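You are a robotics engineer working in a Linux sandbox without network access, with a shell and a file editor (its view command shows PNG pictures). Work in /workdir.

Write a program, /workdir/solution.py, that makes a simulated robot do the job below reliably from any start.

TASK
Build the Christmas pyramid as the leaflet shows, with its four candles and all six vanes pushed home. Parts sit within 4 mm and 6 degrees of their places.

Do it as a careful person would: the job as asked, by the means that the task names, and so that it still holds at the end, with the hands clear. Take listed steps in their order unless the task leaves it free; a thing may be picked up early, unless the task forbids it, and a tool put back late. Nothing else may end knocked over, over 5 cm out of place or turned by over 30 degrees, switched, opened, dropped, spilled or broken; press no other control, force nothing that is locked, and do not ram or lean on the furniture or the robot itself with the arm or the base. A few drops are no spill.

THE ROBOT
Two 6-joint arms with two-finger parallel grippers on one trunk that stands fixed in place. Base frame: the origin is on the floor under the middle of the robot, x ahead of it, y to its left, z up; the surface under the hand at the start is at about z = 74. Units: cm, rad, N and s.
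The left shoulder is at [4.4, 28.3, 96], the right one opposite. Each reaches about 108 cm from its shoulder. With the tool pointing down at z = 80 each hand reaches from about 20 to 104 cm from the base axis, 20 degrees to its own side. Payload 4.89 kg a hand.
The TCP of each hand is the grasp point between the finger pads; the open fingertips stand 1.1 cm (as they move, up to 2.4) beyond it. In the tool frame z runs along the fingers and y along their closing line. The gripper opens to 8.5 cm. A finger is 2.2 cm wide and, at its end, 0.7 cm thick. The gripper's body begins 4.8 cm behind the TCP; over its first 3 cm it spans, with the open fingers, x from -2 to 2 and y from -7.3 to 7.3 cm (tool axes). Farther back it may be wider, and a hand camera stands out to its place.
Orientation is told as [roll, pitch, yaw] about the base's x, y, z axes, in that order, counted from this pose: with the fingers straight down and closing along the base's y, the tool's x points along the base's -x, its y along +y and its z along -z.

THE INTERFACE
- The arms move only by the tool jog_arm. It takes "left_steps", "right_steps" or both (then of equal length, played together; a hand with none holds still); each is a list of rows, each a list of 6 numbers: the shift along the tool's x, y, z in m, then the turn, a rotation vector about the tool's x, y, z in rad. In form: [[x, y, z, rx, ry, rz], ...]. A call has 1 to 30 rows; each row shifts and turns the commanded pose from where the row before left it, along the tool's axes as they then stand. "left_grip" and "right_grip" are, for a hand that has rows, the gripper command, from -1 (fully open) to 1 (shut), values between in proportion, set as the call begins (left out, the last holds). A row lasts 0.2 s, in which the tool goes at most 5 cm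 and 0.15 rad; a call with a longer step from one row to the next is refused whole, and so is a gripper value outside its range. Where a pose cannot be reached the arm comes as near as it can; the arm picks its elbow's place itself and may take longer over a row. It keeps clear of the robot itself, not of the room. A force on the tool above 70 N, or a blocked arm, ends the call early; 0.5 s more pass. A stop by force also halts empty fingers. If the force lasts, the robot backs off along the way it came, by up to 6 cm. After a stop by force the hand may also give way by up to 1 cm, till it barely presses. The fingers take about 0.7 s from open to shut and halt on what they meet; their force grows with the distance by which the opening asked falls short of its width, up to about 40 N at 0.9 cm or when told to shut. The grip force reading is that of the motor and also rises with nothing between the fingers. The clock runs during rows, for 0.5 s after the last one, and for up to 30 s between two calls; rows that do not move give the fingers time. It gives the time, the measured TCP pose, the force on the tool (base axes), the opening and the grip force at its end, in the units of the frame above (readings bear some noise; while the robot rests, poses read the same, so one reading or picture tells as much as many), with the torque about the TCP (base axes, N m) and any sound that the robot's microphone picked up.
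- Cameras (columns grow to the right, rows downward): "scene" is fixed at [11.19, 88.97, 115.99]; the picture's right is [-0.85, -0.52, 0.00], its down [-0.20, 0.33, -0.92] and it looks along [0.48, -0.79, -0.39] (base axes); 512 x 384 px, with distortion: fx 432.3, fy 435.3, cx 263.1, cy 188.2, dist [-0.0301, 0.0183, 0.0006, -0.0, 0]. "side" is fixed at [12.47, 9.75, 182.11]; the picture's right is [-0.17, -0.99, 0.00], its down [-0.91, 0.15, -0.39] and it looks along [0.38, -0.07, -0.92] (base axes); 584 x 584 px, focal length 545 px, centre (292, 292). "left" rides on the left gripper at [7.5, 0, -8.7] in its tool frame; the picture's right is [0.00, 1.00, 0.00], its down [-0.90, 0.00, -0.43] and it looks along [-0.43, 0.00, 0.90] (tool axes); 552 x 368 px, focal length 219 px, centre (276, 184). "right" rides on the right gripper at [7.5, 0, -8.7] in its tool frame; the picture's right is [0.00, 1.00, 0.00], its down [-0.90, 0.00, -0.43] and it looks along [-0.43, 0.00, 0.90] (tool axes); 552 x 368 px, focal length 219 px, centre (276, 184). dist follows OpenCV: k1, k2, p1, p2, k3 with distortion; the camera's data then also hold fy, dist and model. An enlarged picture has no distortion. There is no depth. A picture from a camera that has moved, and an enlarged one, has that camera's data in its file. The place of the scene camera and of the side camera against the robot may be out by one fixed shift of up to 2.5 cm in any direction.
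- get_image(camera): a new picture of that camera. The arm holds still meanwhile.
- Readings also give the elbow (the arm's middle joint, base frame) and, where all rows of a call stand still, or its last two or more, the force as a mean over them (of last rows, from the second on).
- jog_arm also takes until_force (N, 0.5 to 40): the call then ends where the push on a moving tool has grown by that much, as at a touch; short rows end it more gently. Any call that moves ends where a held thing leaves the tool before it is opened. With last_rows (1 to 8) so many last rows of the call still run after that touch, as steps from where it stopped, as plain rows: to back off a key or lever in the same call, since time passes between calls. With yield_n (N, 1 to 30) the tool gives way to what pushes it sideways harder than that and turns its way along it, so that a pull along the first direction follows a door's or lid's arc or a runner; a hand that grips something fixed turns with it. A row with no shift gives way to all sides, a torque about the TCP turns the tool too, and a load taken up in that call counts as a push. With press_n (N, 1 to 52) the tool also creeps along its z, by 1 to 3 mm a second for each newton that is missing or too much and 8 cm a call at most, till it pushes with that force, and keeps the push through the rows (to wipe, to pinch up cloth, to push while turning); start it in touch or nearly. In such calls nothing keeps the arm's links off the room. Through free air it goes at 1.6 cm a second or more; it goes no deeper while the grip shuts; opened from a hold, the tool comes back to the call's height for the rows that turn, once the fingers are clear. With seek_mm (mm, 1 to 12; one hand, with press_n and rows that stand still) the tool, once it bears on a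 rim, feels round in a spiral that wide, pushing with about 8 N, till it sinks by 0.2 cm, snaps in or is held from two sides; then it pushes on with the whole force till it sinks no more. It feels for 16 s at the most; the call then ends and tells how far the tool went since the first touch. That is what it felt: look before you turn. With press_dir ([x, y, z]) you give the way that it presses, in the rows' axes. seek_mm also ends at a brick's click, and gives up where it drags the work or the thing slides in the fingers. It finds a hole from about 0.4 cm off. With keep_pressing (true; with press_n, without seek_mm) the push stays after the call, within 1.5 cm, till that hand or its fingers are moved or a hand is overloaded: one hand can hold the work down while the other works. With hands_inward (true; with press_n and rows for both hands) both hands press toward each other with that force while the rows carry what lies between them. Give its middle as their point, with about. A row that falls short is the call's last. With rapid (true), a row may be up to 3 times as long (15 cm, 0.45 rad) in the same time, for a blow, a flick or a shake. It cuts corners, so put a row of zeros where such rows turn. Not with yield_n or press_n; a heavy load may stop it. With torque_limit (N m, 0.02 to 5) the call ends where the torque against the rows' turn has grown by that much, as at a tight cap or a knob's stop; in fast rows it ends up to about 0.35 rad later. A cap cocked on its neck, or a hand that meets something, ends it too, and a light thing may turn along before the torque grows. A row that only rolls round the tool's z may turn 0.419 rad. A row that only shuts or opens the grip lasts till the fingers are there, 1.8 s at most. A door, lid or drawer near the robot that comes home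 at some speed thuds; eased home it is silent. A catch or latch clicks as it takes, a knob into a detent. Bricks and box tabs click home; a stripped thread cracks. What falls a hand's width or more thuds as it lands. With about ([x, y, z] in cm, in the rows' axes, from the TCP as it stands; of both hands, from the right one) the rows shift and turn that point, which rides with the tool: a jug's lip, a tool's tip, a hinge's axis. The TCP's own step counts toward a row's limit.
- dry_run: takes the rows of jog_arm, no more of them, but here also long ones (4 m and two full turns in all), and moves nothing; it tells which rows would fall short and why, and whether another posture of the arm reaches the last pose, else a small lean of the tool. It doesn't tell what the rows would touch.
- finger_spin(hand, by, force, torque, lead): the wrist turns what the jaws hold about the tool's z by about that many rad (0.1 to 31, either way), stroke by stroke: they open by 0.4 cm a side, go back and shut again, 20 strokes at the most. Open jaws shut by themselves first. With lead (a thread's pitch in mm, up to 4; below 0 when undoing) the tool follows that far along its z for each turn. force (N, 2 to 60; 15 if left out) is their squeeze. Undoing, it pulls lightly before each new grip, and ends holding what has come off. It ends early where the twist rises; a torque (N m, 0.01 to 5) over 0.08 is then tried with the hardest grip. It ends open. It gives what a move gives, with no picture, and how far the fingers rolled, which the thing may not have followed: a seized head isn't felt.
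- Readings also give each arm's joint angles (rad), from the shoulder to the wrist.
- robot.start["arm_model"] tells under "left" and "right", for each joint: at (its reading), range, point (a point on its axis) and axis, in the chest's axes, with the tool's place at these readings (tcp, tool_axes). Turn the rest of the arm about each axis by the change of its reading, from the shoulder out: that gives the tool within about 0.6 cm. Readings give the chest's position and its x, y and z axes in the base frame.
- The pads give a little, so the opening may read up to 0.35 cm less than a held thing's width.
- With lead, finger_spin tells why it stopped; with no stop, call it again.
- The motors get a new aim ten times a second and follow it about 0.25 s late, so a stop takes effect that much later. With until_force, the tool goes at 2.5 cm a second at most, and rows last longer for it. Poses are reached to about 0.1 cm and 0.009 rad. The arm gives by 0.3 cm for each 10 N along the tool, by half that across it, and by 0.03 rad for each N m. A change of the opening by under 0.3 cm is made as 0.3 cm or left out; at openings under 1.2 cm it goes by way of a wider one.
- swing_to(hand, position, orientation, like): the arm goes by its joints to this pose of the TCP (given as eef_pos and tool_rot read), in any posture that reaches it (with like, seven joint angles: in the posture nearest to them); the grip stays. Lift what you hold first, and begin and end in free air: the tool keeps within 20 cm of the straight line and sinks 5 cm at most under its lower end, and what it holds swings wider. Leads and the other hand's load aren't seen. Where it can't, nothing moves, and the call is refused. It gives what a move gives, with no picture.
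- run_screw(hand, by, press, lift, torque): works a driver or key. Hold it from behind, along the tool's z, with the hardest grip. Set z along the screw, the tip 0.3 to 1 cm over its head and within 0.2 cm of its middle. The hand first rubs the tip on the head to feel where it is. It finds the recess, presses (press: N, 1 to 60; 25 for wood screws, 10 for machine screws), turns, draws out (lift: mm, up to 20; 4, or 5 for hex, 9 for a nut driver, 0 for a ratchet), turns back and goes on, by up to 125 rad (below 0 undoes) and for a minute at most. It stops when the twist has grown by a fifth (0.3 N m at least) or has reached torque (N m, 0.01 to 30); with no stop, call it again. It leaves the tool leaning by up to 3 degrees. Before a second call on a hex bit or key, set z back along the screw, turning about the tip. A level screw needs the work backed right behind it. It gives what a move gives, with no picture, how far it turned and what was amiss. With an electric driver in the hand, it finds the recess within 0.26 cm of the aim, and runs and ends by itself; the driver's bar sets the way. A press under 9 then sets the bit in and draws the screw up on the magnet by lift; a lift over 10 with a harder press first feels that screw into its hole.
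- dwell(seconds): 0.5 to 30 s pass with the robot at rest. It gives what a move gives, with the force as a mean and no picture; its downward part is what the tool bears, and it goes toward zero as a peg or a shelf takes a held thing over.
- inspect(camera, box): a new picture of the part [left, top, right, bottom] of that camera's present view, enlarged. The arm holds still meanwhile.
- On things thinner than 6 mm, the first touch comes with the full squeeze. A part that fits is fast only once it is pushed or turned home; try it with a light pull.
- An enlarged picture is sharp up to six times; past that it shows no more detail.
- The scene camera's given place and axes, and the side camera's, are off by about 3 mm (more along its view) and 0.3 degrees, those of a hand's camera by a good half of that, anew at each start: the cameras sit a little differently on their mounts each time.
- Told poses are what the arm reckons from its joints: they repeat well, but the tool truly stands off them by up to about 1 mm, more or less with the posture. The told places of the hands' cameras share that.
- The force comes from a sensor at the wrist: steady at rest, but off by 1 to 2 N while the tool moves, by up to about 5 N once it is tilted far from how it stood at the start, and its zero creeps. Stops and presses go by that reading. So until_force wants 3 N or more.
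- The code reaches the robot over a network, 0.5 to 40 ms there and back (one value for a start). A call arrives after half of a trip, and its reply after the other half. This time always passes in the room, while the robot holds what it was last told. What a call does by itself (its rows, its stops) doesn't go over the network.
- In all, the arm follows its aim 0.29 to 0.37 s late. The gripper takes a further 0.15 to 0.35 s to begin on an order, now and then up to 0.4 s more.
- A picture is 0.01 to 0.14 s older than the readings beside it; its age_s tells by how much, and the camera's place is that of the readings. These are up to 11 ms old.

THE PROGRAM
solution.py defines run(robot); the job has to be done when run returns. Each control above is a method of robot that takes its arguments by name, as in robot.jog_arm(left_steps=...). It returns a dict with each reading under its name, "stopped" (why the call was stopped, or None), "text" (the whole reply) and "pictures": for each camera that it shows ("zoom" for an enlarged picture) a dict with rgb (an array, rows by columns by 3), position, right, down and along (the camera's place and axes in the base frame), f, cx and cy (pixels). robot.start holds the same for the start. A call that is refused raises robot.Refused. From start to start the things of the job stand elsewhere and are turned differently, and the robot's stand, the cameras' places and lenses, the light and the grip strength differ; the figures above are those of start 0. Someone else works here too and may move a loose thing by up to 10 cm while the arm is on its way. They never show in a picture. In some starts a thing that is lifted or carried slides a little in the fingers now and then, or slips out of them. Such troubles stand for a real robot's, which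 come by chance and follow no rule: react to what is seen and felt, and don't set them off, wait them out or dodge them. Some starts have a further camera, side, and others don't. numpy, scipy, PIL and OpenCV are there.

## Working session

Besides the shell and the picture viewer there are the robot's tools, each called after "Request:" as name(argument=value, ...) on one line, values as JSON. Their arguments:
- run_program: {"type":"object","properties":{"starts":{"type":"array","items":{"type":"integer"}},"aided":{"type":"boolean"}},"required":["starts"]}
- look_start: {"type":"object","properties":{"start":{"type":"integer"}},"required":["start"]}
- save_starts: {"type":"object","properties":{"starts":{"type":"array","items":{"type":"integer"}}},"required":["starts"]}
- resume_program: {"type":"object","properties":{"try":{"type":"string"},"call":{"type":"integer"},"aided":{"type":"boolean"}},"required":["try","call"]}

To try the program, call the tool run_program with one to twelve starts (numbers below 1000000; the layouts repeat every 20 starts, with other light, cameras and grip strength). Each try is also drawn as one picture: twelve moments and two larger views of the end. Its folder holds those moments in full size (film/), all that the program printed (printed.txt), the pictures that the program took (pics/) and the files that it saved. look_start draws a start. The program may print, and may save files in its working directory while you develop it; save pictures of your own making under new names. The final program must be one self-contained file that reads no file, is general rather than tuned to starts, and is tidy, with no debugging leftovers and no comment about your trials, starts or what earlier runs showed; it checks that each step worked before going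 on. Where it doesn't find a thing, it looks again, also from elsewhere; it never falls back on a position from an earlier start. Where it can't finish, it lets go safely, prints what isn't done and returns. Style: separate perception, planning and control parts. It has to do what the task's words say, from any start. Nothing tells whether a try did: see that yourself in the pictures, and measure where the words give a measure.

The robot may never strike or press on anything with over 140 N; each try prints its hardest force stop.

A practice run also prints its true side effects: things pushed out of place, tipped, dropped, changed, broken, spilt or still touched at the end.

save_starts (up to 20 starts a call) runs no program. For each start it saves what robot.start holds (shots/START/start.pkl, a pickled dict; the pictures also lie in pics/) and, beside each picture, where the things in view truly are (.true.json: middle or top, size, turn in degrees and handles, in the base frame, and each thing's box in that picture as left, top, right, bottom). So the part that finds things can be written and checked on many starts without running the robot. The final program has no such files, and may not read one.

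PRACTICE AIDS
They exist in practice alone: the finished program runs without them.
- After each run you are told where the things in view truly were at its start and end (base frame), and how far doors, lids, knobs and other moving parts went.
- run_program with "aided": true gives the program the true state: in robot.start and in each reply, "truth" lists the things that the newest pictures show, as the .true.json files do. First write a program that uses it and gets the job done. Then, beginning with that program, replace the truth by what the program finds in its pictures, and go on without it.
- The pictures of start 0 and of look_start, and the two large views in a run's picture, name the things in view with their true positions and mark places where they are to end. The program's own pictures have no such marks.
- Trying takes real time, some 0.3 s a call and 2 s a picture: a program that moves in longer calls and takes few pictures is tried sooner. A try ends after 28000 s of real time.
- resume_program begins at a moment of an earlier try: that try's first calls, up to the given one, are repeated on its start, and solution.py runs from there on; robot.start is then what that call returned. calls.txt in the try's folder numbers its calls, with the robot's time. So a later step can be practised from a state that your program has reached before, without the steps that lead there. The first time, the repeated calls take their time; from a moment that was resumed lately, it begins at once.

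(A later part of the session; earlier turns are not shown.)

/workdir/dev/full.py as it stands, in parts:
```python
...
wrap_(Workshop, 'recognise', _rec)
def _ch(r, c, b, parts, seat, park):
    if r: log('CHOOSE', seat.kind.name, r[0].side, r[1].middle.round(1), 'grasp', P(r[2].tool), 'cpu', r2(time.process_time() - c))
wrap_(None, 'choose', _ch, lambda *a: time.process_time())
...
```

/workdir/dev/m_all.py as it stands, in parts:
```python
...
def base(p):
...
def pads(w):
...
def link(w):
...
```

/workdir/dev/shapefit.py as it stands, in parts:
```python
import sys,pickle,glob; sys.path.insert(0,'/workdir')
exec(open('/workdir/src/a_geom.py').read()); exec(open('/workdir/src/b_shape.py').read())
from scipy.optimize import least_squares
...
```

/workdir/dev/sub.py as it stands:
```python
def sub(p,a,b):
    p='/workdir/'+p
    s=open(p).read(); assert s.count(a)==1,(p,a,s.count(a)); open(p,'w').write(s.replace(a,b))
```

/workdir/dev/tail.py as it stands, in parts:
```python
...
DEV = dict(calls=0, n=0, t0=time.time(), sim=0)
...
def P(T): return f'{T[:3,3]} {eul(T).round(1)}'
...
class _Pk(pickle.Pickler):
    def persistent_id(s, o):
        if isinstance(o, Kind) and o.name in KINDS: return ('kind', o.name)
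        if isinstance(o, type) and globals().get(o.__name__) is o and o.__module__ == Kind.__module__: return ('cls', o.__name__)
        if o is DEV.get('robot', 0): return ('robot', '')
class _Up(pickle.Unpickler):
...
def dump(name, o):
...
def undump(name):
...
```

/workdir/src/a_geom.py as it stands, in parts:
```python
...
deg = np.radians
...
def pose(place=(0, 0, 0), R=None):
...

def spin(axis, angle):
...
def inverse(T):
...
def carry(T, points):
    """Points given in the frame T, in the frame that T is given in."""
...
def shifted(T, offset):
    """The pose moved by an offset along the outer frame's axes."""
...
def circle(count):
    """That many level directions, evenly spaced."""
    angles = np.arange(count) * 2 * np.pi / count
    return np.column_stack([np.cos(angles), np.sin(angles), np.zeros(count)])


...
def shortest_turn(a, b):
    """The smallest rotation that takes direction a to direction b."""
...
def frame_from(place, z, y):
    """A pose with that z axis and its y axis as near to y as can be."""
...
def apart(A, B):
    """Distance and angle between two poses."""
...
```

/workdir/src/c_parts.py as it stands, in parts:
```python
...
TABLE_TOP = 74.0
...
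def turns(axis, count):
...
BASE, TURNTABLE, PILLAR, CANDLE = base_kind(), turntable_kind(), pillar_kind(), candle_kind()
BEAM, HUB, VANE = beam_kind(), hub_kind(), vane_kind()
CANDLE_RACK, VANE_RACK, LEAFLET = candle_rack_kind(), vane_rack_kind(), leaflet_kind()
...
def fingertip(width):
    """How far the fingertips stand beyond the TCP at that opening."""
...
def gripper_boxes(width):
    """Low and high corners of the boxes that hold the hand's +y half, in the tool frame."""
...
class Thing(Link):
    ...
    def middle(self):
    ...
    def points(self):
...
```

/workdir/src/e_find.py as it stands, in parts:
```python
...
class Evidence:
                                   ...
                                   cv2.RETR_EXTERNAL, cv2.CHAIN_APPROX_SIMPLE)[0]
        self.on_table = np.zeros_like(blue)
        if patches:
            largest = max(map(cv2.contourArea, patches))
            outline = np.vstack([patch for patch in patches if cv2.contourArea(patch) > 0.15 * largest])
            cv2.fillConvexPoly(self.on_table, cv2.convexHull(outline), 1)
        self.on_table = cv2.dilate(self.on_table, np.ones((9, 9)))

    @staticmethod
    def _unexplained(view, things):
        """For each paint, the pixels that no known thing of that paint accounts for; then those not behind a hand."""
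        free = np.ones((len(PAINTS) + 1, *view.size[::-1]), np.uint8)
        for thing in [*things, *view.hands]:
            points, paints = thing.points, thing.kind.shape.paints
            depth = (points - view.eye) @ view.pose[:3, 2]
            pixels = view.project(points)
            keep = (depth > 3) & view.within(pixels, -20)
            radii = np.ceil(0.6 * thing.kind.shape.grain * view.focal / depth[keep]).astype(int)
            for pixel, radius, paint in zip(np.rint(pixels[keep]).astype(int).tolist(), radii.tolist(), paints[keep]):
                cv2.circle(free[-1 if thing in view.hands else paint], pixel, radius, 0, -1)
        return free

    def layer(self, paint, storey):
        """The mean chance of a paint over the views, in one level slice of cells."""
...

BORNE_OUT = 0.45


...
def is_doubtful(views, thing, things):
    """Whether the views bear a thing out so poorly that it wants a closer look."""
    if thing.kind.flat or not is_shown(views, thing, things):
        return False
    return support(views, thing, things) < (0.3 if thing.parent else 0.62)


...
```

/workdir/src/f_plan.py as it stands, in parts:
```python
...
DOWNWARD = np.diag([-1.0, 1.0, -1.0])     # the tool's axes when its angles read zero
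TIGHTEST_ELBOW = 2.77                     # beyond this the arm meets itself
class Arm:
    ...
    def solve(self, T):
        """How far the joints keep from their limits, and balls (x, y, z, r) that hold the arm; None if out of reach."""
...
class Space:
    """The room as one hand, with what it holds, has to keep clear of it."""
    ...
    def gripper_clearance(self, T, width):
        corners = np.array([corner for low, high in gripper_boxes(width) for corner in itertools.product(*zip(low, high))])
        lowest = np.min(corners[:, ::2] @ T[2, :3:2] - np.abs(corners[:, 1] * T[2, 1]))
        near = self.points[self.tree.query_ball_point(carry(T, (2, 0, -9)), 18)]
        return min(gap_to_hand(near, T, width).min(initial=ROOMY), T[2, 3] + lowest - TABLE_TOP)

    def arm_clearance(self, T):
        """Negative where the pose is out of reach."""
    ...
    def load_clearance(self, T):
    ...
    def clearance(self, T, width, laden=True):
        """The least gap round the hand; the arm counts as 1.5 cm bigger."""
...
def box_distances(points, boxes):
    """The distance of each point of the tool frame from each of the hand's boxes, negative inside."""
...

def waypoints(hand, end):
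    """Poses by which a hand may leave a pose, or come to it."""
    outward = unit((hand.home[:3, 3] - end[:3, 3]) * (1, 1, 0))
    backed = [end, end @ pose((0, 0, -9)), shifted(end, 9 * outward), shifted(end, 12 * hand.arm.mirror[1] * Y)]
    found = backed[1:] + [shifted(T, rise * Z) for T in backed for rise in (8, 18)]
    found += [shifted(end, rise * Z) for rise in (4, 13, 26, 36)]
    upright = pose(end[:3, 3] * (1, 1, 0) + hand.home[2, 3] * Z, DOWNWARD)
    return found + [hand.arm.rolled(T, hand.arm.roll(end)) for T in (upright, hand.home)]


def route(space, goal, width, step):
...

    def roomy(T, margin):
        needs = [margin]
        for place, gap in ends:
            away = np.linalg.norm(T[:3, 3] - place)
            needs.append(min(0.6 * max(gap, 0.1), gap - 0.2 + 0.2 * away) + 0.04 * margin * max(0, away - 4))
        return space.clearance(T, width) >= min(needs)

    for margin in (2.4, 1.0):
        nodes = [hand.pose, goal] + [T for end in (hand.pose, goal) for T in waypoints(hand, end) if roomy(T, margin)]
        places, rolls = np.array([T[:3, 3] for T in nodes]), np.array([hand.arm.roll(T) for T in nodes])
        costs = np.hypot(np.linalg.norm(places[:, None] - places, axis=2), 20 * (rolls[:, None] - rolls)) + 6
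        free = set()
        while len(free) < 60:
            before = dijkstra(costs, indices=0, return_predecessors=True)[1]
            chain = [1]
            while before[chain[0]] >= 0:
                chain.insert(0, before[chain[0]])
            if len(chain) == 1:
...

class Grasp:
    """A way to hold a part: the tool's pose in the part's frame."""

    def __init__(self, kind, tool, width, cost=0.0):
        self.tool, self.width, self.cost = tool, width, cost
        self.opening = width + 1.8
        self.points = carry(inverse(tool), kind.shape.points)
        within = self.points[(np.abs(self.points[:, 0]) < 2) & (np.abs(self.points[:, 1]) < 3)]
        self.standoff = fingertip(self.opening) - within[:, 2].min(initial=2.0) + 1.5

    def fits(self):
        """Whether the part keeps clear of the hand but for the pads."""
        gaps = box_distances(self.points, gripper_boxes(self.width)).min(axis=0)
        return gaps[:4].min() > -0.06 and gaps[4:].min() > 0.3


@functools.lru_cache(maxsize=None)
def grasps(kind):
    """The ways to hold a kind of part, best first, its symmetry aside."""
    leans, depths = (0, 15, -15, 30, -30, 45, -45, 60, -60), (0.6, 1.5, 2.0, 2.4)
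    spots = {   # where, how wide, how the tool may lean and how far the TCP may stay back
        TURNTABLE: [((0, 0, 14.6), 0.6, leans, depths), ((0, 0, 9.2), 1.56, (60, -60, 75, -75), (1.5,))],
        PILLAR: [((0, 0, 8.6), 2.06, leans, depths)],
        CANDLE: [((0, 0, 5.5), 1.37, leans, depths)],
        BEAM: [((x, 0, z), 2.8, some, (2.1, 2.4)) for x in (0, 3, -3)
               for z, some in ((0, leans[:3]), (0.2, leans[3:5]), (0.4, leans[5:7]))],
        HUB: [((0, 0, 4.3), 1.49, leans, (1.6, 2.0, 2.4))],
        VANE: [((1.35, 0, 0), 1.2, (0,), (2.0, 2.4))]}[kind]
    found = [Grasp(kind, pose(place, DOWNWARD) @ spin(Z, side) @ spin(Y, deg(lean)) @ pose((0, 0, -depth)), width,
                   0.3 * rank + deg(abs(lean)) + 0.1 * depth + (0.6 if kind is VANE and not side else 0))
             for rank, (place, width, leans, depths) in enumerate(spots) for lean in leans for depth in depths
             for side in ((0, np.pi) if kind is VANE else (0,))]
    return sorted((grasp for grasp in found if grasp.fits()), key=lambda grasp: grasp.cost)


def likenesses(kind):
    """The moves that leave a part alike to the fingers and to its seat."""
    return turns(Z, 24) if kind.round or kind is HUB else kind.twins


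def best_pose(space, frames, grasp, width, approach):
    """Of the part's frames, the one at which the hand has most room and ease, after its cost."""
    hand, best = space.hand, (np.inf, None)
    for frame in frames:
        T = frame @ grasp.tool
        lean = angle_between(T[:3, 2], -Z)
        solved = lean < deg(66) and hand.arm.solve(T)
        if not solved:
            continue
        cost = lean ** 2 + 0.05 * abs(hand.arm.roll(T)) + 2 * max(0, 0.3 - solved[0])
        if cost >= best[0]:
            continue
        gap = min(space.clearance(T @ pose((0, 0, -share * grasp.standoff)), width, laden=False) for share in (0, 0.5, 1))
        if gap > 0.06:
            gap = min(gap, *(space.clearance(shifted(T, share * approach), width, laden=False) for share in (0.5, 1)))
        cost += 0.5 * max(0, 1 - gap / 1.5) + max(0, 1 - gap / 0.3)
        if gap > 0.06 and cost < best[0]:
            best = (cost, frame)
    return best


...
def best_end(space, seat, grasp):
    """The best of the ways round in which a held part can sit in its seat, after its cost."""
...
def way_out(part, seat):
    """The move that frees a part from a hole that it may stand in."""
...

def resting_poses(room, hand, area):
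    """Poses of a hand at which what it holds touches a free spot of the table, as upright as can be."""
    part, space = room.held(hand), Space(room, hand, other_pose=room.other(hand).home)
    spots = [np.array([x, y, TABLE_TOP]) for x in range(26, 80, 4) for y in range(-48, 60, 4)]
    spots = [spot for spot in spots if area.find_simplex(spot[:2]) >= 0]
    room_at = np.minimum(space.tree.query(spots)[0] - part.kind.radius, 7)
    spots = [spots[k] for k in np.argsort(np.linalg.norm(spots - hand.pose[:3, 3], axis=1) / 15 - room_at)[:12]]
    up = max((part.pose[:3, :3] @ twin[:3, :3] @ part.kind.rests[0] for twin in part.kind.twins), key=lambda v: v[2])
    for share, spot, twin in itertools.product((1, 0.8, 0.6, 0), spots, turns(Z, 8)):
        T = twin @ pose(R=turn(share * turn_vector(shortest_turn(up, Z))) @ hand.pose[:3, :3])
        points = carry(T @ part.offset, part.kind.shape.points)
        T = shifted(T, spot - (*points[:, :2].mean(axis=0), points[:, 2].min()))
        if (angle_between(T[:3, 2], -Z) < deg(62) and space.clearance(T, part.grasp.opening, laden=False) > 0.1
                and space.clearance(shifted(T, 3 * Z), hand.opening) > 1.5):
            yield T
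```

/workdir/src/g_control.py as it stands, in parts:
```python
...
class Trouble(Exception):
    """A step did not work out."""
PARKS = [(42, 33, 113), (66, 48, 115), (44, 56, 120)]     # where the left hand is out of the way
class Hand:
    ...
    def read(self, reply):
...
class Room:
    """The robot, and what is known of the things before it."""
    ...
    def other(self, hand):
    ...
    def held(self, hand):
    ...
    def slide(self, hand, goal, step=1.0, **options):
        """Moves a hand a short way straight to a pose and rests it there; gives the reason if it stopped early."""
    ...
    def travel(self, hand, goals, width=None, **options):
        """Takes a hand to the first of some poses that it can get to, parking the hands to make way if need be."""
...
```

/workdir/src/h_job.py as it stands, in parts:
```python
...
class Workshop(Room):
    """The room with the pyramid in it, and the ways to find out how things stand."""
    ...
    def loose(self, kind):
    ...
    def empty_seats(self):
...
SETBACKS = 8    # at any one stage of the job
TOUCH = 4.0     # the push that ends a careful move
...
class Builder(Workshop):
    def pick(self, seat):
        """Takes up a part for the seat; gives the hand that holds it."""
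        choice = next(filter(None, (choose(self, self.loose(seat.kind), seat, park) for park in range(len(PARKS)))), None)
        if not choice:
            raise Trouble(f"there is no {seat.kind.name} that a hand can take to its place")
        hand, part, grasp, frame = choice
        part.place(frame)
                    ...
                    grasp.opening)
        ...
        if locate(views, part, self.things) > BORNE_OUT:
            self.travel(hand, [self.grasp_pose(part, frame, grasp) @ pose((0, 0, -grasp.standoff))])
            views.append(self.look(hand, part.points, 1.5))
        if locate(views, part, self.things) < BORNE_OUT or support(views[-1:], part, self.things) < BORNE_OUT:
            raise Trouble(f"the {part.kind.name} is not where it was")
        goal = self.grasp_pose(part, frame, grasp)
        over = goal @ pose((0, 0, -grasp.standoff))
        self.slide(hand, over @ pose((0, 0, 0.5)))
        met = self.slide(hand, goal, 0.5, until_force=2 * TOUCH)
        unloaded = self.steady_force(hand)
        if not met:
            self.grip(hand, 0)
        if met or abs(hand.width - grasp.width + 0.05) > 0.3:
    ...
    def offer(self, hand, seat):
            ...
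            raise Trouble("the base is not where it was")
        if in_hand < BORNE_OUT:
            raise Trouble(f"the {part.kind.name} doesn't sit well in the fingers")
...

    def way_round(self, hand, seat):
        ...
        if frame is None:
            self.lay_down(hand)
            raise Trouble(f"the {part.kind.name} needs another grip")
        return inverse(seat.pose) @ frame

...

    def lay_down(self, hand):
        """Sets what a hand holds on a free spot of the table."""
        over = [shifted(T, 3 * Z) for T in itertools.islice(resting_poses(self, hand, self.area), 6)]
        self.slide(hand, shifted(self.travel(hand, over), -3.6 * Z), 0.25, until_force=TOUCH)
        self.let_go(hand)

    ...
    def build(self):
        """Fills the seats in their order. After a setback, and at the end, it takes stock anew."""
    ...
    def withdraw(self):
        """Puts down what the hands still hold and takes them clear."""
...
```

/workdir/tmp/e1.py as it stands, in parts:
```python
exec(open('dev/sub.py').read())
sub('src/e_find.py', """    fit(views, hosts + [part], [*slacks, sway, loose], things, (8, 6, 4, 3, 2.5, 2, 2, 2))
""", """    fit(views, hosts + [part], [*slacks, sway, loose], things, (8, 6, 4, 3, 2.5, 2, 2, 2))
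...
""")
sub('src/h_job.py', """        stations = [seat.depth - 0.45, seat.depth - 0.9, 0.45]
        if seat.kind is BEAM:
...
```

```bash
cd /workdir; cat > tmp/e2.py <<'EOF'
exec(open('dev/sub.py').read())
sub('src/f_plan.py', "VANE: [((1.35, 0, 0), 1.2, (0,), (2.0, 2.4))]}[kind]", "VANE: [((1.35, 0, 0), 1.2, leans[:5], (2.0, 2.4))]}[kind]")
EOF
python tmp/e2.py
cat > dev/kin.py <<'EOF'
# offline planning test: perfect perception, ideal arms. usage: kin.py seed0 seed1 [jitter] [dropchance]
import os; os.environ['OMP_NUM_THREADS']='1'; os.environ['OPENBLAS_NUM_THREADS']='1'
exec(open('/workdir/dev/t.py').read())
import traceback
S={}
def log(*a): S['log'].append(' '.join(map(str,a)))
def layouts():
    L={}
    for d in sorted(glob.glob('/workdir/runs/02[4-9]_*')+glob.glob('/workdir/runs/0[3-9]*_*')):
        c=sorted(glob.glob(d+'/ck_*'))
        if c and int(c[0][-8:-4])<45: L[int(d.split('start')[1])%20]=c[0]
    return L
def fplay(self,paths,widths=None,**o):
    for h,p in paths.items():
        for T in p:
            if h.arm.solve(T) is None: S['unsolved']+=1
        h.link.offset=h.aim=p[-1]; S['rows']+=len(p)
        part=self.held(h)
        if part and len(p)>8 and not o and S.get('trav') and S['rng'].random()<S['drop']: fdrop(self,h,part,p[S['rng'].integers(len(p))])
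    for h,w in (widths or {}).items(): h.width=w if w>0 else S['w']
def lie(b,part,xy,spread):
    r=S['rng']; others=[t for t in b.things if t is not part]; tree=cKDTree(np.vstack([t.points for t in others]))
    for k in range(500):
        up=part.kind.rests[r.integers(len(part.kind.rests))]
        if part.kind in (CANDLE,PILLAR): up=part.kind.rests[1]
        if part.kind is TURNTABLE and up[2]>.99 or part.kind is HUB and up[2]>.99 and r.random()<.5: continue
        T=spin(Z,r.uniform(0,7))@pose(R=shortest_turn(up,Z)); pts=carry(T,part.kind.shape.points)
        T=shifted(T,(*(xy+r.normal(size=2)*(spread+k*.05)-carry(T,part.kind.middle)[:2]),TABLE_TOP-pts[:,2].min()))
        if tree.query(carry(T,part.kind.shape.points))[0].min()>S.get('gap',.8) and T[0,3]>24: return T,up
def fdrop(b,h,part,T):
    part.parent=None; part.offset,up=lie(b,part,T[:2,3],3); h.width=0
    log('DROP',part.kind.name,part.middle.round(1),'up',up.round(2)); S['drops']+=1
    raise Trouble('dropped')
Room.play=fplay
_tt=Room.try_travel
def ftt(self,*a,**k):
    S['trav']=1
    try: return _tt(self,*a,**k)
    finally: S['trav']=0
Room.try_travel=ftt
def fforce(self,h):
    s=S.get('seat'); p=self.held(h)
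    return 20*s.outward if s and p and (p.pose-s.pose)[:3,3]@s.outward<0.1 else np.zeros(3)
Room.steady_force=fforce
Room.picture=lambda s,*a,**k:None; Room.look=lambda s,*a,**k:None
Workshop.take_stock=lambda s,v:None
locate=support=best_fit=lambda *a:1.0
def measure_seat(views,seat,base,things,part):
    if seat.kind is HUB and part is seat.part: seat.offset=seat.offset@spin(Z,S['rng'].uniform(-.52,.52))
    if seat.kind is VANE and part is seat.part: seat.parent.offset=seat.parent.offset@spin(Z,S['rng'].normal()*.05)
    return 1.0,1.0
_ins=Builder.insert
def fins(b,h,seat,*a):
    S['seat']=seat
    try: return _ins(b,h,seat,*a)
    finally: S['seat']=None
Builder.insert=fins
_choose=choose
def choose(*a):
    r=_choose(*a)
    if r: S['w']=r[2].width; log('CH',a[2].kind.name,r[0].side,r[1].middle.round(1),P(r[2].tool),'park',a[3])
    return r
_ld=Builder.lay_down
def fld(b,h):
    p=b.held(h); _ld(b,h); log('LAID',p.kind.name,P(p.pose))
    up=max(p.kind.rests,key=lambda u:max((p.pose@t)[2,:3]@u for t in (turns(Z,72) if p.kind.round or p.kind is HUB else p.kind.twins)))
    v=max(((p.pose@t)[:3,:3]@up for t in (turns(Z,72) if p.kind.round or p.kind is HUB else p.kind.twins)),key=lambda v:v[2])
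    m=p.middle; p.offset=pose(R=shortest_turn(v,Z)@p.pose[:3,:3]); p.offset=shifted(p.offset,(*(m-p.middle)[:2],TABLE_TOP-p.points[:,2].min()))
Builder.lay_down=fld
_fill=Builder.fill
def ffill(b,seat):
    try: _fill(b,seat)
    except Trouble as t:
        if str(t)!='dropped':
            log('TROUBLE',t,DEV.get('nw') if 'way' in str(t) else ''); S['tr'].append(str(t)); dump(f"/workdir/tmp/kin/{S['seed']}.pkl",b)
        raise
Builder.fill=ffill
def jitter(b,amt):
    r=S['rng']; groups=[]
    for rack in [t for t in b.things if t.kind.flat]:
        groups.append([rack]+[t for t in b.things if not t.kind.flat and rack.kind in (CANDLE_RACK,VANE_RACK) and cKDTree(rack.points).query(t.points)[0].min()<.6])
    groups+=[[t] for t in b.things if not any(t in g for g in groups)]
    for g in groups:
        tree=cKDTree(np.vstack([t.points for t in b.things if t not in g])); pts=np.vstack([t.points for t in g]); g0=tree.query(pts)[0].min()
        for k in range(30):
            m=g[0].middle*(1,1,0); M=pose(m+(*(r.uniform(-1,1,2)*amt),0))@spin(Z,r.uniform(-1,1)*amt*.05)@pose(-m)
            if tree.query(carry(M,pts))[0].min()>min(g0,3):
                for t in g: t.offset=M@t.offset
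                break
def trial(seed,amt,drop,L):
    key=sorted(L)[seed%len(L)]
    S.update(log=[],tr=[],rng=np.random.default_rng(seed),drop=drop,drops=0,rows=0,unsolved=0,seed=seed)
    b,_=undump(L[key])
    for h in b.hands:
        h.parks=[pose(p*h.arm.mirror,DOWNWARD) for p in PARKS]; h.home=h.parks[0]; h.arm.limits[2,1]=TIGHTEST_ELBOW
    if amt: jitter(b,amt)
    t=time.process_time(); import io,contextlib
    with contextlib.redirect_stdout(io.StringIO()):
        try: b.build(); b.withdraw()
        except Exception: log(traceback.format_exc()); S['tr'].append('EXC '+traceback.format_exc()[-200:])
    open(f'/workdir/tmp/kin/{seed}.log','w').write('\n'.join(S['log']))
    print(seed,'L',key,'OK' if not b.empty_seats() else f'FAIL {b.empty_seats()[0].kind.name}','drops',S['drops'],'rows',S['rows'],'unsolved',S['unsolved'],'cpu',round(time.process_time()-t),dict(collections.Counter(S['tr'])),flush=True)
if len(sys.argv)>2:
    os.makedirs('/workdir/tmp/kin',exist_ok=True); L=layouts()
    for seed in range(int(sys.argv[1]),int(sys.argv[2])): trial(seed,float(sys.argv[3]),float(sys.argv[4]),L)
EOF
(timeout 550 python dev/kin.py 0 5 0 0 > tmp/k0.txt 2>&1 &  timeout 550 python dev/kin.py 5 9 0 0 > tmp/k1.txt 2>&1; wait); cat tmp/k0.txt tmp/k1.txt | cut -c1-300
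```

```text
0 L 0 OK drops 0 rows 2661 unsolved 0 cpu 23 {}
1 L 1 OK drops 0 rows 2583 unsolved 0 cpu 25 {}
2 L 2 OK drops 0 rows 2697 unsolved 0 cpu 24 {}
3 L 3 OK drops 0 rows 2597 unsolved 0 cpu 32 {}
4 L 4 OK drops 0 rows 2695 unsolved 0 cpu 33 {}
5 L 5 OK drops 0 rows 2637 unsolved 0 cpu 28 {}
6 L 6 OK drops 0 rows 2657 unsolved 0 cpu 29 {}
7 L 7 OK drops 0 rows 2669 unsolved 0 cpu 28 {}
8 L 8 OK drops 0 rows 2785 unsolved 0 cpu 30 {}
```

```bash
cd /workdir; (timeout 570 python dev/kin.py 100 118 4 0 > tmp/k0.txt 2>&1 &  timeout 570 python dev/kin.py 200 212 0 0.12 > tmp/k1.txt 2>&1; wait); cat tmp/k0.txt tmp/k1.txt | cut -c1-300
```

```text
100 L 1 OK drops 0 rows 2637 unsolved 0 cpu 26 {}
101 L 2 FAIL vane drops 0 rows 2011 unsolved 0 cpu 91 {'the right hand finds no free way': 8}
102 L 3 OK drops 0 rows 2729 unsolved 0 cpu 35 {}
103 L 4 FAIL beam drops 0 rows 1427 unsolved 0 cpu 16 {'there is no beam that a hand can take to its place': 8}
104 L 5 OK drops 0 rows 2637 unsolved 0 cpu 28 {}
105 L 6 OK drops 0 rows 2718 unsolved 0 cpu 28 {}
106 L 7 OK drops 0 rows 2703 unsolved 0 cpu 22 {}
107 L 8 OK drops 0 rows 2786 unsolved 0 cpu 27 {}
108 L 0 OK drops 0 rows 2609 unsolved 0 cpu 26 {}
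109 L 1 OK drops 0 rows 2563 unsolved 0 cpu 25 {}
110 L 2 OK drops 0 rows 2588 unsolved 0 cpu 25 {}
111 L 3 FAIL vane drops 0 rows 2619 unsolved 0 cpu 36 {'there is no vane that a hand can take to its place': 8}
112 L 4 OK drops 0 rows 2727 unsolved 0 cpu 29 {}
113 L 5 OK drops 0 rows 2638 unsolved 0 cpu 27 {}
114 L 6 OK drops 0 rows 2713 unsolved 0 cpu 28 {}
115 L 7 OK drops 0 rows 2622 unsolved 0 cpu 26 {}
116 L 8 OK drops 0 rows 2741 unsolved 0 cpu 23 {}
117 L 0 OK drops 0 rows 2676 unsolved 0 cpu 26 {}
200 L 2 FAIL pillar drops 1 rows 665 unsolved 0 cpu 56 {'there is no pillar that a hand can take to its place': 7}
201 L 3 FAIL vane drops 1 rows 2766 unsolved 0 cpu 37 {'there is no vane that a hand can take to its place': 8}
202 L 4 FAIL vane drops 1 rows 2826 unsolved 0 cpu 36 {'there is no vane that a hand can take to its place': 7}
203 L 5 FAIL pillar drops 1 rows 658 unsolved 0 cpu 45 {'there is no pillar that a hand can take to its place': 7}
204 L 6 FAIL candle drops 1 rows 1261 unsolved 0 cpu 60 {'there is no candle that a hand can take to its place': 8}
205 L 7 FAIL beam drops 1 rows 1484 unsolved 0 cpu 13 {'there is no beam that a hand can take to its place': 7}
206 L 8 FAIL vane drops 2 rows 2888 unsolved 0 cpu 29 {'there is no vane that a hand can take to its place': 8}
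207 L 0 FAIL vane drops 2 rows 2851 unsolved 0 cpu 34 {'there is no vane that a hand can take to its place': 8}
208 L 1 FAIL vane drops 1 rows 2741 unsolved 0 cpu 29 {'there is no vane that a hand can take to its place': 8}
209 L 2 FAIL candle drops 2 rows 1402 unsolved 0 cpu 80 {'there is no candle that a hand can take to its place': 8}
210 L 3 FAIL candle drops 2 rows 1163 unsolved 0 cpu 31 {'there is no candle that a hand can take to its place': 6}
211 L 4 FAIL vane drops 2 rows 2967 unsolved 0 cpu 34 {'there is no vane that a hand can take to its place': 8}
```

```bash
cd /workdir; cat > dev/why.py <<'EOF'
import sys; seeds=sys.argv[1:]; sys.argv=sys.argv[:1]
exec(open('/workdir/dev/kin.py').read())
for s in seeds:
    b=undump(f'/workdir/tmp/kin/{s}.pkl'); seat=b.empty_seats()[0]
    print('==',s,seat.kind.name,'seat',P(seat.pose),[l for l in open(f'/workdir/tmp/kin/{s}.log').read().split('\n') if 'DROP' in l or 'TROUBLE' in l][:2])
    for part in b.loose(seat.kind)[:2]:
        tree=cKDTree(np.vstack([t.points for t in b.things if t is not part]))
        print(' part',P(part.pose),'gap',tree.query(part.points)[0].min().round(1))
        for hand in b.hands:
            sp=Space(b,hand,[part],b.other(hand).parks[0])
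            start = frame_from(part.pose[:3, 3], part.pose[:3, 2], np.cross(Z, part.pose[:3, 2] + 1e-3 * X))
            frames = [(start if part.kind.round or part.kind is HUB else part.pose) @ twin for twin in likenesses(part.kind)]
            gs=grasps(part.kind)
            pk=[best_pose(sp,frames,g,g.opening,way_out(part,seat))[0]<99 for g in gs]; en=[best_end(sp,seat,g)[0]<99 for g in gs]
            reach=[any((f@g.tool)[2,2]<-.4 and sp.arm_clearance(f@g.tool)>1.5 for f in frames) for g in gs]
            grip=[max([sp.gripper_clearance(f@g.tool,g.opening) for f in frames if (f@g.tool)[2,2]<-.4],default=-9) for g in gs]
            print('  ',hand.side,'n',len(gs),'reach',sum(reach),'bestgrip',round(max(grip),2),'pick',sum(pk),'end',sum(en))
EOF
python dev/why.py 101 103 111 200 201 203 204 205 209 210 | cut -c1-330
```

```text
Traceback (most recent call last):
  File "/workdir/dev/why.py", line 4, in <module>
    b=undump(f'/workdir/tmp/kin/{s}.pkl'); seat=b.empty_seats()[0]
  File "tail", line 56, in undump
TypeError: 'NoneType' object cannot be interpreted as an integer
```

```bash
cd /workdir; sed -i "s/DEV.get('robot', 0): return ('robot', '')/DEV.get('robot', _Pk): return ('robot', '')/" dev/tail.py
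python - <<'EOF'
import re
s=open('/workdir/dev/kin.py').read()
s=s.replace("    for seed in range(int(sys.argv[1]),int(sys.argv[2])): trial(seed,float(sys.argv[3]),float(sys.argv[4]),L)","    seeds=range(*map(int,sys.argv[1].split(':'))) if ':' in sys.argv[1] else map(int,sys.argv[1].split(','))\n    for seed in seeds: trial(seed,float(sys.argv[2]),float(sys.argv[3]),L)")
s=s.replace("S={}\n","S={}; SETBACKS=4\n")
open('/workdir/dev/kin.py','w').write(s)
EOF
(timeout 570 python dev/kin.py 101,103,111,201,205,210 4 0 > /dev/null 2>&1 &  timeout 570 python dev/kin.py 200,203,204,209,201,205,210 0 0.12 > tmp/k1.txt 2>&1; wait);  timeout 100 python dev/kin.py 201,205 0 0.12; python dev/why.py 101 103 111 200 201 203 204 205 209 210 | cut -c1-330
```

```text
201 L 3 FAIL vane drops 1 rows 2638 unsolved 0 cpu 34 {'there is no vane that a hand can take to its place': 4}
205 L 7 FAIL beam drops 1 rows 1356 unsolved 0 cpu 13 {'there is no beam that a hand can take to its place': 3}
== 101 vane seat [47.276 -5.394 92.64 ] [  0.  -18.  109.5] ["TROUBLE the right hand finds no free way ('right', '[ 52.923 -27.601  81.418] [177.9  -1.8  99.1]', '->', '[ 44. -56. 120.] [180.   0. 180.]')", "TROUBLE the right hand finds no free way ('right', '[ 52.923 -27.601  81.418] [177.9  -1.8  99.1]', '->', '[ 44. -56. 120.
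 part [ 40.417 -39.15   76.877] [ -4.1 -16.9 -80.9] gap 0.1
   left n 16 reach 0 bestgrip 0.33 pick 0 end 12
   right n 16 reach 16 bestgrip 0.33 pick 8 end 12
 part [ 54.655 -36.8    76.682] [ -1.  -17.4 -80.8] gap 0.0
   left n 16 reach 0 bestgrip 0.28 pick 0 end 12
   right n 16 reach 8 bestgrip 0.28 pick 8 end 12
== 103 beam seat [42.413  3.727 88.13 ] [ 0.   0.  83.1] ['TROUBLE there is no beam that a hand can take to its place ', 'TROUBLE there is no beam that a hand can take to its place ']
 part [20.025 37.888 74.564] [ 3.2  0.  91.2] gap 19.2
   left n 42 reach 0 bestgrip 0.57 pick 0 end 42
   right n 42 reach 0 bestgrip 0.57 pick 0 end 42
== 111 vane seat [37.029 -0.219 92.64 ] [   0.   -18.  -128.1] ['TROUBLE there is no vane that a hand can take to its place ', 'TROUBLE there is no vane that a hand can take to its place ']
 part [ 57.457 -19.312  76.804] [ -1.8 -16.5  81.1] gap 0.1
   left n 16 reach 4 bestgrip 0.18 pick 0 end 12
   right n 16 reach 16 bestgrip 0.18 pick 0 end 12
== 200 pillar seat [ 46.298 -14.431  75.82 ] [  0.    0.  -77.9] ['DROP pillar [ 53.9 -19.1  75.1] up [1. 0. 0.]', 'TROUBLE there is no pillar that a hand can take to its place ']
 part [ 59.197 -14.912  75.07 ] [ 38. -90.   0.] gap 2.5
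   left n 36 reach 0 bestgrip -0.07 pick 0 end 36
   right n 36 reach 16 bestgrip -0.07 pick 0 end 36
== 201 vane seat [39.933  2.327 92.64 ] [   0.  -18. -125.] ['DROP vane [57.2 -2.8 74.7] up [-0.1  -0.46  0.88]', 'TROUBLE there is no vane that a hand can take to its place ']
 part [59.661 -0.067 75.066] [ -27.7    5.7 -132.1] gap 2.6
   left n 16 reach 0 bestgrip -0.47 pick 0 end 12
   right n 16 reach 4 bestgrip -0.47 pick 0 end 12
== 203 pillar seat [41.529  8.623 75.82 ] [ 0.   0.  89.2] ['DROP pillar [49.1 14.8 75.1] up [1. 0. 0.]', 'TROUBLE there is no pillar that a hand can take to its place ']
 part [55.874 15.085 75.07 ] [  2. -90.   0.] gap 1.3
   left n 36 reach 16 bestgrip -0.02 pick 0 end 36
   right n 36 reach 4 bestgrip -0.02 pick 0 end 36
== 204 candle seat [35.06   9.377 75.82 ] [ 0.  0. 93.] ['DROP candle [35.9 21.1 74.7] up [1. 0. 0.]', 'TROUBLE there is no candle that a hand can take to its place ']
 part [32.281 21.626 74.645] [171.7 -90.    0. ] gap 1.4
   left n 36 reach 24 bestgrip -0.43 pick 0 end 30
   right n 36 reach 24 bestgrip -0.43 pick 0 end 33
== 205 beam seat [49.225  2.037 88.13 ] [  0.    0.  -92.8] ['DROP beam [39.  38.9 75.4] up [0. 1. 0.]', 'TROUBLE there is no beam that a hand can take to its place ']
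 part [38.999 38.857 75.4  ] [ 90.   0. -84.] gap 3.6
   left n 42 reach 0 bestgrip -9 pick 0 end 42
   right n 42 reach 0 bestgrip -9 pick 0 end 42
== 209 candle seat [ 52.635 -11.543  75.82 ] [  0.    0.  -77.9] ['DROP candle [32.3  5.3 74.7] up [1. 0. 0.]', 'DROP candle [35.1 15.4 74.7] up [1. 0. 0.]']
 part [29.561  7.78  74.645] [138.8 -90.    0. ] gap 2.3
   left n 36 reach 22 bestgrip -1.1 pick 0 end 36
   right n 36 reach 14 bestgrip -1.1 pick 0 end 36
== 210 candle seat [35.349 -1.734 75.82 ] [  0.    0.  -85.5] ['DROP candle [21.2 19.3 74.7] up [1. 0. 0.]', 'DROP candle [27.4 17.3 74.7] up [1. 0. 0.]']
 part [28.057 13.692 74.645] [-80.1 -90.    0. ] gap 1.1
   left n 36 reach 16 bestgrip -0.22 pick 0 end 36
   right n 36 reach 0 bestgrip -0.22 pick 0 end 36
 part [24.775 20.328 74.645] [ 16.4 -90.    0. ] gap 1.4
   left n 36 reach 0 bestgrip 0.1 pick 0 end 36
   right n 36 reach 0 bestgrip 0.1 pick 0 end 36/workdir/dev/why.py:8: UserWarning: Gimbal lock detected. Setting third angle to zero since it is not possible to uniquely determine all angles.
  print(' part',P(part.pose),'gap',tree.query(part.points)[0].min().round(1))
```

```bash
cd /workdir; cat > tmp/d2.py <<'EOF'
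import sys; sys.argv=sys.argv[:1]
exec(open('/workdir/dev/kin.py').read())
b=undump('/workdir/tmp/kin/101.pkl'); h=b.hands[1]; sp=Space(b,h)
print(P(h.pose), 'base',b.base.middle, [ (t.kind.name,t.middle.round(0)) for t in b.things if t.kind.flat or t.kind is VANE and t.parent is None])
for d in (Z,-Y,X,-X,-h.pose[:3,2]):
    print(d.round(1),[(round(float(sp.arm_clearance(T)-1.5),1),round(float(sp.gripper_clearance(T,h.opening)),1),round(float(sp.load_clearance(T)),1)) for T in (shifted(h.pose,k*d) for k in (0,1,2,4,6,9,13))])
b=undump('/workdir/tmp/kin/111.pkl'); h=b.hands[1]; part=b.loose(VANE)[0]; seat=b.empty_seats()[0]; sp=Space(b,h,[part],b.hands[0].home)
print('base',b.base.middle, [ (t.kind.name,t.middle.round(0)) for t in b.things if t.kind.flat])
for g in grasps(VANE)[:8]:
    for t in VANE.twins:
        T=part.pose@t@g.tool
        if T[2,2]<0: print(P(g.tool),[(round(float(sp.arm_clearance(U)-1.5),1),round(float(sp.gripper_clearance(U,g.opening)),1)) for U in (T,T@pose((0,0,-g.standoff)),shifted(T,way_out(part,seat)))])
EOF
python tmp/d2.py 2>&1 | cut -c1-260
```

```text
[ 52.923 -27.601  81.418] [177.9  -1.8  99.1] base [48.28  -8.224 75.69 ] [('base', array([48., -8., 76.])), ('candle rack', array([50., 20., 75.])), ('vane rack', array([ 43., -36.,  76.])), ('leaflet', array([74., -2., 87.])), ('vane', array([ 41., -43.,  78
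[0. 0. 1.] [(10.2, -0.2, 1.1), (10.1, -0.9, 1.5), (10.0, -1.3, 2.2), (9.8, -1.4, 2.6), (9.6, -0.7, 2.1), (9.3, 1.6, 2.4), (8.9, 4.0, -0.2)]
[-0. -1. -0.] [(10.2, -0.2, 1.1), (10.3, 0.1, 0.2), (10.5, 0.8, -0.3), (10.7, 1.2, 0.0), (10.9, 1.2, -0.3), (11.3, 1.2, 0.0), (11.8, 1.0, -0.3)]
[1. 0. 0.] [(10.2, -0.2, 1.1), (10.3, -0.1, 1.0), (10.4, 0.4, 0.8), (10.6, 1.4, 1.5), (10.8, 2.5, 3.3), (11.0, 4.0, 3.8), (11.3, 1.9, 2.2)]
[-1. -0. -0.] [(10.2, -0.2, 1.1), (10.1, -0.2, 1.3), (10.0, -0.3, 1.4), (9.9, 0.5, 1.7), (9.7, 2.5, 2.1), (9.3, 2.1, 2.1), (8.9, 0.1, -0.4)]
[-0. -0.  1.] [(10.2, -0.2, 1.1), (10.1, -0.9, 1.5), (10.0, -1.2, 2.1), (9.8, -1.2, 2.7), (9.6, -0.6, 2.3), (9.2, 1.7, 2.6), (8.9, 4.0, -0.1)]
base [38.882  2.138 75.69 ] [('base', array([39.,  2., 76.])), ('candle rack', array([43., 34., 75.])), ('vane rack', array([ 46., -20.,  76.])), ('leaflet', array([ 84., -13.,  87.]))]
[1.35 0.   2.  ] [180.   0.   0.] [(10.5, 0.2), (10.4, 1.4), (10.1, -0.4)]
[1.35 0.   2.4 ] [180.   0.   0.] [(10.5, 0.2), (10.4, 1.4), (10.1, -0.4)]
[ 0.832 -0.     1.932] [180. -15.   0.] [(11.7, -0.1), (11.5, 1.1), (11.2, 0.1)]
[1.868 0.    1.932] [180.  15.   0.] [(4.9, -0.5), (9.4, 0.6), (2.6, -1.4)]
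[ 0.729 -0.     2.318] [180. -15.   0.] [(11.6, -0.1), (11.5, 1.1), (11.1, 0.1)]
[1.971 0.    2.318] [180.  15.   0.] [(9.5, -0.3), (9.4, 0.6), (2.8, -1.3)]
[ 0.35  -0.     1.732] [180. -30.   0.] [(13.0, -0.2), (12.9, 1.0), (12.4, 0.4)]
[ 0.15  -0.     2.078] [180. -30.   0.] [(13.0, -0.2), (12.9, 1.0), (12.4, 0.7)]
```

```bash
cd /workdir; cat > tmp/e3.py <<'EOF'
exec(open('dev/sub.py').read())
F='src/f_plan.py'
s=open(F).read()
a=s.index('class Grasp:'); b=s.index('def likenesses(kind)')
s=s[:a]+'''class Grasp:
    """A way to hold a part: the tool's pose in the part's frame, and how far the fingers open for it."""

    def __init__(self, kind, tool, width, cost=0.0, spare=1.8):
        self.tool, self.width, self.cost = tool, width, cost
        self.opening = width + spare
        self.points = carry(inverse(tool), kind.shape.points)
        within = self.points[(np.abs(self.points[:, 0]) < 2) & (np.abs(self.points[:, 1]) < 3)]
        self.standoff = fingertip(self.opening) - within[:, 2].min(initial=2.0) + 1.5

    def fits(self):
        """Whether the part keeps clear of the hand but for the pads."""
        gaps = box_distances(self.points, gripper_boxes(self.width)).min(axis=0)
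        return gaps[:4].min() > -0.06 and gaps[4:].min() > 0.3


def holds(leans, depths=(0.6, 1.5, 2.0, 2.4)):
    """Pairs of how far the tool leans, either way, and how far its TCP stays back."""
    return list(itertools.product(sorted({*leans, *(-lean for lean in leans)}), depths))


def rod_holds(width, leans):
    """The holds in which the pads reach past the axis of a lying rod, yet stay off the table."""
    return [hold for lean in leans
            for hold in holds([lean], [fingertip(width) - (0.4 * width - 1.1 * np.cos(deg(lean))) / np.sin(deg(lean))])]


@functools.lru_cache(maxsize=None)
def grasps(kind):
    """The ways to hold a kind of part, best first, its symmetry aside."""
    usual, steep = holds((0, 15, 30, 45, 60)), (45, 60, 75, 90)
    spots = {   # where on the part, how wide it is there, and the holds
        TURNTABLE: [((0, 0, 14.6), 0.6, usual), ((0, 0, 9.2), 1.56, holds((60, 75), [1.5]))],
        PILLAR: [((0, 0, 8.6), 2.06, usual)] + [((0, 0, z), 2.06, rod_holds(2.06, steep)) for z in (7.8, 5.2)],
        CANDLE: [((0, 0, 5.5), 1.37, usual)] + [((0, 0, z), 1.37, rod_holds(1.37, steep)) for z in (4.6, 2.2)],
        BEAM: [((x, 0, z), 2.8, holds(leans, (2.1, 2.4))) for x in (0, 3, -3)
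               for z, leans in ((0, (0, 15)), (0.2, [30]), (0.4, [45]))],
        HUB: [((0, 0, 4.3), 1.49, holds((0, 15, 30, 45, 60), (1.6, 2.0, 2.4)))],
        VANE: [((1.35, 0, 0), 1.2, holds((0, 15, 30), (2.0, 2.4)))]}[kind]
    sides = [(np.pi, 0), (0, 0.6)] if kind is VANE else [(0, 0)]    # a turn about the tool's axis, and its cost
    found = [Grasp(kind, pose(place, DOWNWARD) @ spin(Z, side) @ spin(Y, deg(lean)) @ pose((0, 0, -depth)), width,
                   0.3 * rank + deg(abs(lean)) + 0.1 * depth + side_cost + 1.5 * (1.8 - spare), spare)
             for rank, (place, width, some) in enumerate(spots) for lean, depth in some
             for side, side_cost in sides for spare in (1.8, 0.9)]
    return sorted((grasp for grasp in found if grasp.fits()), key=lambda grasp: grasp.cost)


'''+s[b:]
a=s.index('def choose('); b=s.index('def resting_poses(')
s=s[:a]+'''def choose(room, parts, seat, park=0, direct=True):
    """The hand, part, grasp and part's frame by which the seat is filled most easily, with the other hand parked.

    Parts near the seat go first, before the pyramid grows over them. Unless the grasp
    has to be direct, it only needs to get the part off the table.
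    """
    best, ends = (np.inf,), {}
    pairs = [(np.linalg.norm(part.middle - hand.home[:3, 3]) / 40 + apart(part.pose, seat.pose)[0] / 20, hand, part)
             for hand in room.hands for part in parts]
    for distance, hand, part in sorted(pairs, key=lambda pair: pair[0]):
        space, lift = Space(room, hand, [part], room.other(hand).parks[park]), way_out(part, seat)
        distance += 2.0 * (space.tree.query(part.points + lift)[0].min() < 0.7)
        frames = [facing(part, np.cross(Z, part.pose[:3, 2] + 1e-3 * X)) @ twin for twin in likenesses(part.kind)]
        for grasp in grasps(part.kind):
            cost = distance + grasp.cost * (1 if direct else 0.2)
            if cost >= best[0]:
                break
            ease, frame = best_pose(space, frames, grasp, grasp.opening, lift)
            cost += ease
            if direct and cost < best[0]:
                if (hand, grasp) not in ends:
                    ends[hand, grasp] = best_end(space, seat, grasp)[0]
                cost += ends[hand, grasp]
            if cost < best[0]:
                best = (cost, hand, part, grasp, frame)
    return best[1:]


'''+s[b:]
s=s.replace('''    return turns(Z, 24) if kind.round or kind is HUB else kind.twins
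''','''    return turns(Z, 24) if kind.round or kind is HUB else kind.twins


def facing(part, y):
    """The part's pose; if any turn about its axis will do, the one with its y axis nearest to y."""
    return frame_from(part.pose[:3, 3], part.pose[:3, 2], y) if part.kind.round or part.kind is HUB else part.pose
''')
s=s.replace('''        corners = np.array([corner for low, high in gripper_boxes(width) for corner in itertools.product(*zip(low, high))])
        lowest = np.min(corners[:, ::2] @ T[2, :3:2] - np.abs(corners[:, 1] * T[2, 1]))
''','''        """The pads' corners are rounded, so they count as a little farther from the table."""
        boxes = gripper_boxes(width)
        lowest = np.min(np.min(boxes * (T[2, 0], -abs(T[2, 1]), T[2, 2]), axis=1).sum(axis=1)) + 0.15
''')
s=s.replace('''def waypoints(hand, end):
    """Poses by which a hand may leave a pose, or come to it."""''','''def waypoints(hand, end, sidesteps):
    """Poses by which a hand may leave a pose, or come to it."""''')
s=s.replace('''    upright = pose(end''','''    found += [shifted(end, 6 * way + rise * Z) for way in circle(sidesteps) for rise in (0, 16)]
    upright = pose(end''')
s=s.replace('''    for margin in (2.4, 1.0):
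        nodes = [hand.pose, goal] + [T for end in (hand.pose, goal) for T in waypoints(hand, end) if roomy(T, margin)]
''','''    for margin, sidesteps in ((2.4, 0), (1.0, 5)):
        nodes = [hand.pose, goal]
        nodes += [T for end in nodes for T in waypoints(hand, end, sidesteps) if roomy(T, margin)]
''')
s=s.replace('''        gap = min(space.clearance(T @ pose((0, 0, -share * grasp.standoff)), width, laden=False) for share in (0, 0.5, 1))
        if gap > 0.06:
            gap = min(gap, *(space.clearance(shifted(T, share * approach), width, laden=False) for share in (0.5, 1)))
''','''        gap = space.clearance(T, width, laden=False)
        for way, share in itertools.product((-grasp.standoff * T[:3, 2], approach), (0.5, 1)):
            if gap > 0.06:
                gap = min(gap, space.clearance(shifted(T, share * way), width, laden=False))
''')
open(F,'w').write(s)
sub('src/a_geom.py','np.arange(count) * 2 * np.pi / count','np.linspace(0, 2 * np.pi, count, endpoint=False)')
H='src/h_job.py'
sub(H,'''        choice = next(filter(None, (choose(self, self.loose(seat.kind), seat, park) for park in range(len(PARKS)))), None)
''','''        choices = (choose(self, self.loose(seat.kind), seat, park, direct)
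                   for direct in (True, False) for park in range(len(PARKS)))
        choice = next(filter(None, choices), None)
''')
sub(H,'''            self.travel(hand, [self.grasp_pose(part, frame, grasp) @ pose((0, 0, -grasp.standoff))])
''','''            self.travel(hand, [facing(part, frame[:3, 1]) @ grasp.tool @ pose((0, 0, -grasp.standoff))])
''')
sub(H,'''        goal = self.grasp_pose(part, frame, grasp)
''','''        goal = facing(part, frame[:3, 1]) @ grasp.tool
''')
sub(H,'''        met = self.slide(hand, goal, 0.5, until_force=2 * TOUCH)
''','''        met = self.slide(hand, goal, 0.5, until_force=2 * TOUCH)
        if met and apart(hand.pose, goal)[0] < 0.3:     # the pads have only grazed what the part lies on
            met = self.slide(hand, shifted(hand.pose, 0.15 * Z))
''')
sub(H,'''    @staticmethod
    def grasp_pose(part, frame, grasp):
        """The tool's pose for a grasp that was planned with the part at another frame."""
        if part.kind.round or part.kind is HUB:
            part.place(frame_from(part.pose[:3, 3], part.pose[:3, 2], frame[:3, 1]))
        return part.pose @ grasp.tool

''','')
sub(H,'''            self.lay_down(hand)
            raise Trouble(f"the {part.kind.name} needs another grip")''','''            self.lay_down(hand, seat)
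            raise Trouble(f"the {part.kind.name} needs another grip")''')
sub(H,'''    def lay_down(self, hand):
        """Sets what a hand holds on a free spot of the table."""
        over = [shifted(T, 3 * Z) for T in itertools.islice(resting_poses(self, hand, self.area), 6)]
''','''    def lay_down(self, hand, seat=None):
        """Sets what a hand holds on a free spot of the table; if it can, on one from where it can go to its seat."""
        part, poses = self.held(hand), list(itertools.islice(resting_poses(self, hand, self.area), 40))
        handy = (T for T in poses if seat and choose(self, [Thing(part.kind, T @ part.offset)], seat))
        over = [shifted(T, 3 * Z) for T in [*itertools.islice(handy, 2), *poses[:6]]]
''')
sub(H,"if in_hand < BORNE_OUT:","if in_hand < BARELY_SHOWN:")
sub('src/e_find.py',"BORNE_OUT = 0.45\n","BORNE_OUT, BARELY_SHOWN = 0.45, 0.3     # levels of support\n")
sub('src/e_find.py',"(0.3 if thing.parent else 0.62)","(BARELY_SHOWN if thing.parent else 0.62)")
sub('dev/kin.py',"def fld(b,h):\n    p=b.held(h); _ld(b,h)","def fld(b,h,*a):\n    p=b.held(h); _ld(b,h,*a)")
sub('dev/kin.py',"'park',a[3])","'open',r[2].opening,'park',a[3:])")
sub('dev/full.py',"def _ch(r, c, b, parts, seat, park):\n    if r: log('CHOOSE', seat","def _ch(r, c, b, parts, seat, *a):\n    if r and a: log('CHOOSE', a, round(r[2].opening, 1), seat")
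EOF
python tmp/e3.py; (timeout 570 python dev/kin.py 101,103,111,8,4,206,207,208 4 0 > tmp/k0.txt 2>&1 &  timeout 570 python dev/kin.py 200,203,204,209,201,210,202 0 0.12 > tmp/k1.txt 2>&1; wait); cat tmp/k0.txt tmp/k1.txt | cut -c1-300
```

```text
101 L 2 FAIL vane drops 0 rows 1898 unsolved 0 cpu 60 {'the right hand finds no free way': 4}
103 L 4 FAIL beam drops 0 rows 1226 unsolved 0 cpu 12 {'there is no beam that a hand can take to its place': 4}
111 L 3 FAIL vane drops 0 rows 2543 unsolved 0 cpu 27 {'there is no vane that a hand can take to its place': 4}
8 L 8 OK drops 0 rows 2747 unsolved 0 cpu 23 {}
4 L 4 OK drops 0 rows 2676 unsolved 0 cpu 20 {}
206 L 8 OK drops 0 rows 2678 unsolved 0 cpu 22 {}
207 L 0 OK drops 0 rows 2660 unsolved 0 cpu 20 {}
208 L 1 OK drops 0 rows 2513 unsolved 0 cpu 18 {}
/workdir/dev/kin.py:61: UserWarning: Gimbal lock detected. Setting third angle to zero since it is not possible to uniquely determine all angles.
  if r: S['w']=r[2].width; log('CH',a[2].kind.name,r[0].side,r[1].middle.round(1),P(r[2].tool),'open',r[2].opening,'park',a[3:])
200 L 2 OK drops 1 rows 2876 unsolved 0 cpu 33 {'the candle needs another grip': 1}
203 L 5 OK drops 3 rows 3099 unsolved 0 cpu 59 {'the candle needs another grip': 1}
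204 L 6 FAIL vane drops 4 rows 2893 unsolved 0 cpu 38 {'there is no vane that a hand can take to its place': 4}
209 L 2 OK drops 1 rows 2919 unsolved 6 cpu 37 {'the candle needs another grip': 1}
201 L 3 FAIL vane drops 1 rows 2671 unsolved 0 cpu 23 {'there is no vane that a hand can take to its place': 4}
210 L 3 FAIL candle drops 1 rows 1095 unsolved 0 cpu 31 {'there is no candle that a hand can take to its place': 3}
202 L 4 OK drops 1 rows 2836 unsolved 0 cpu 24 {}
```

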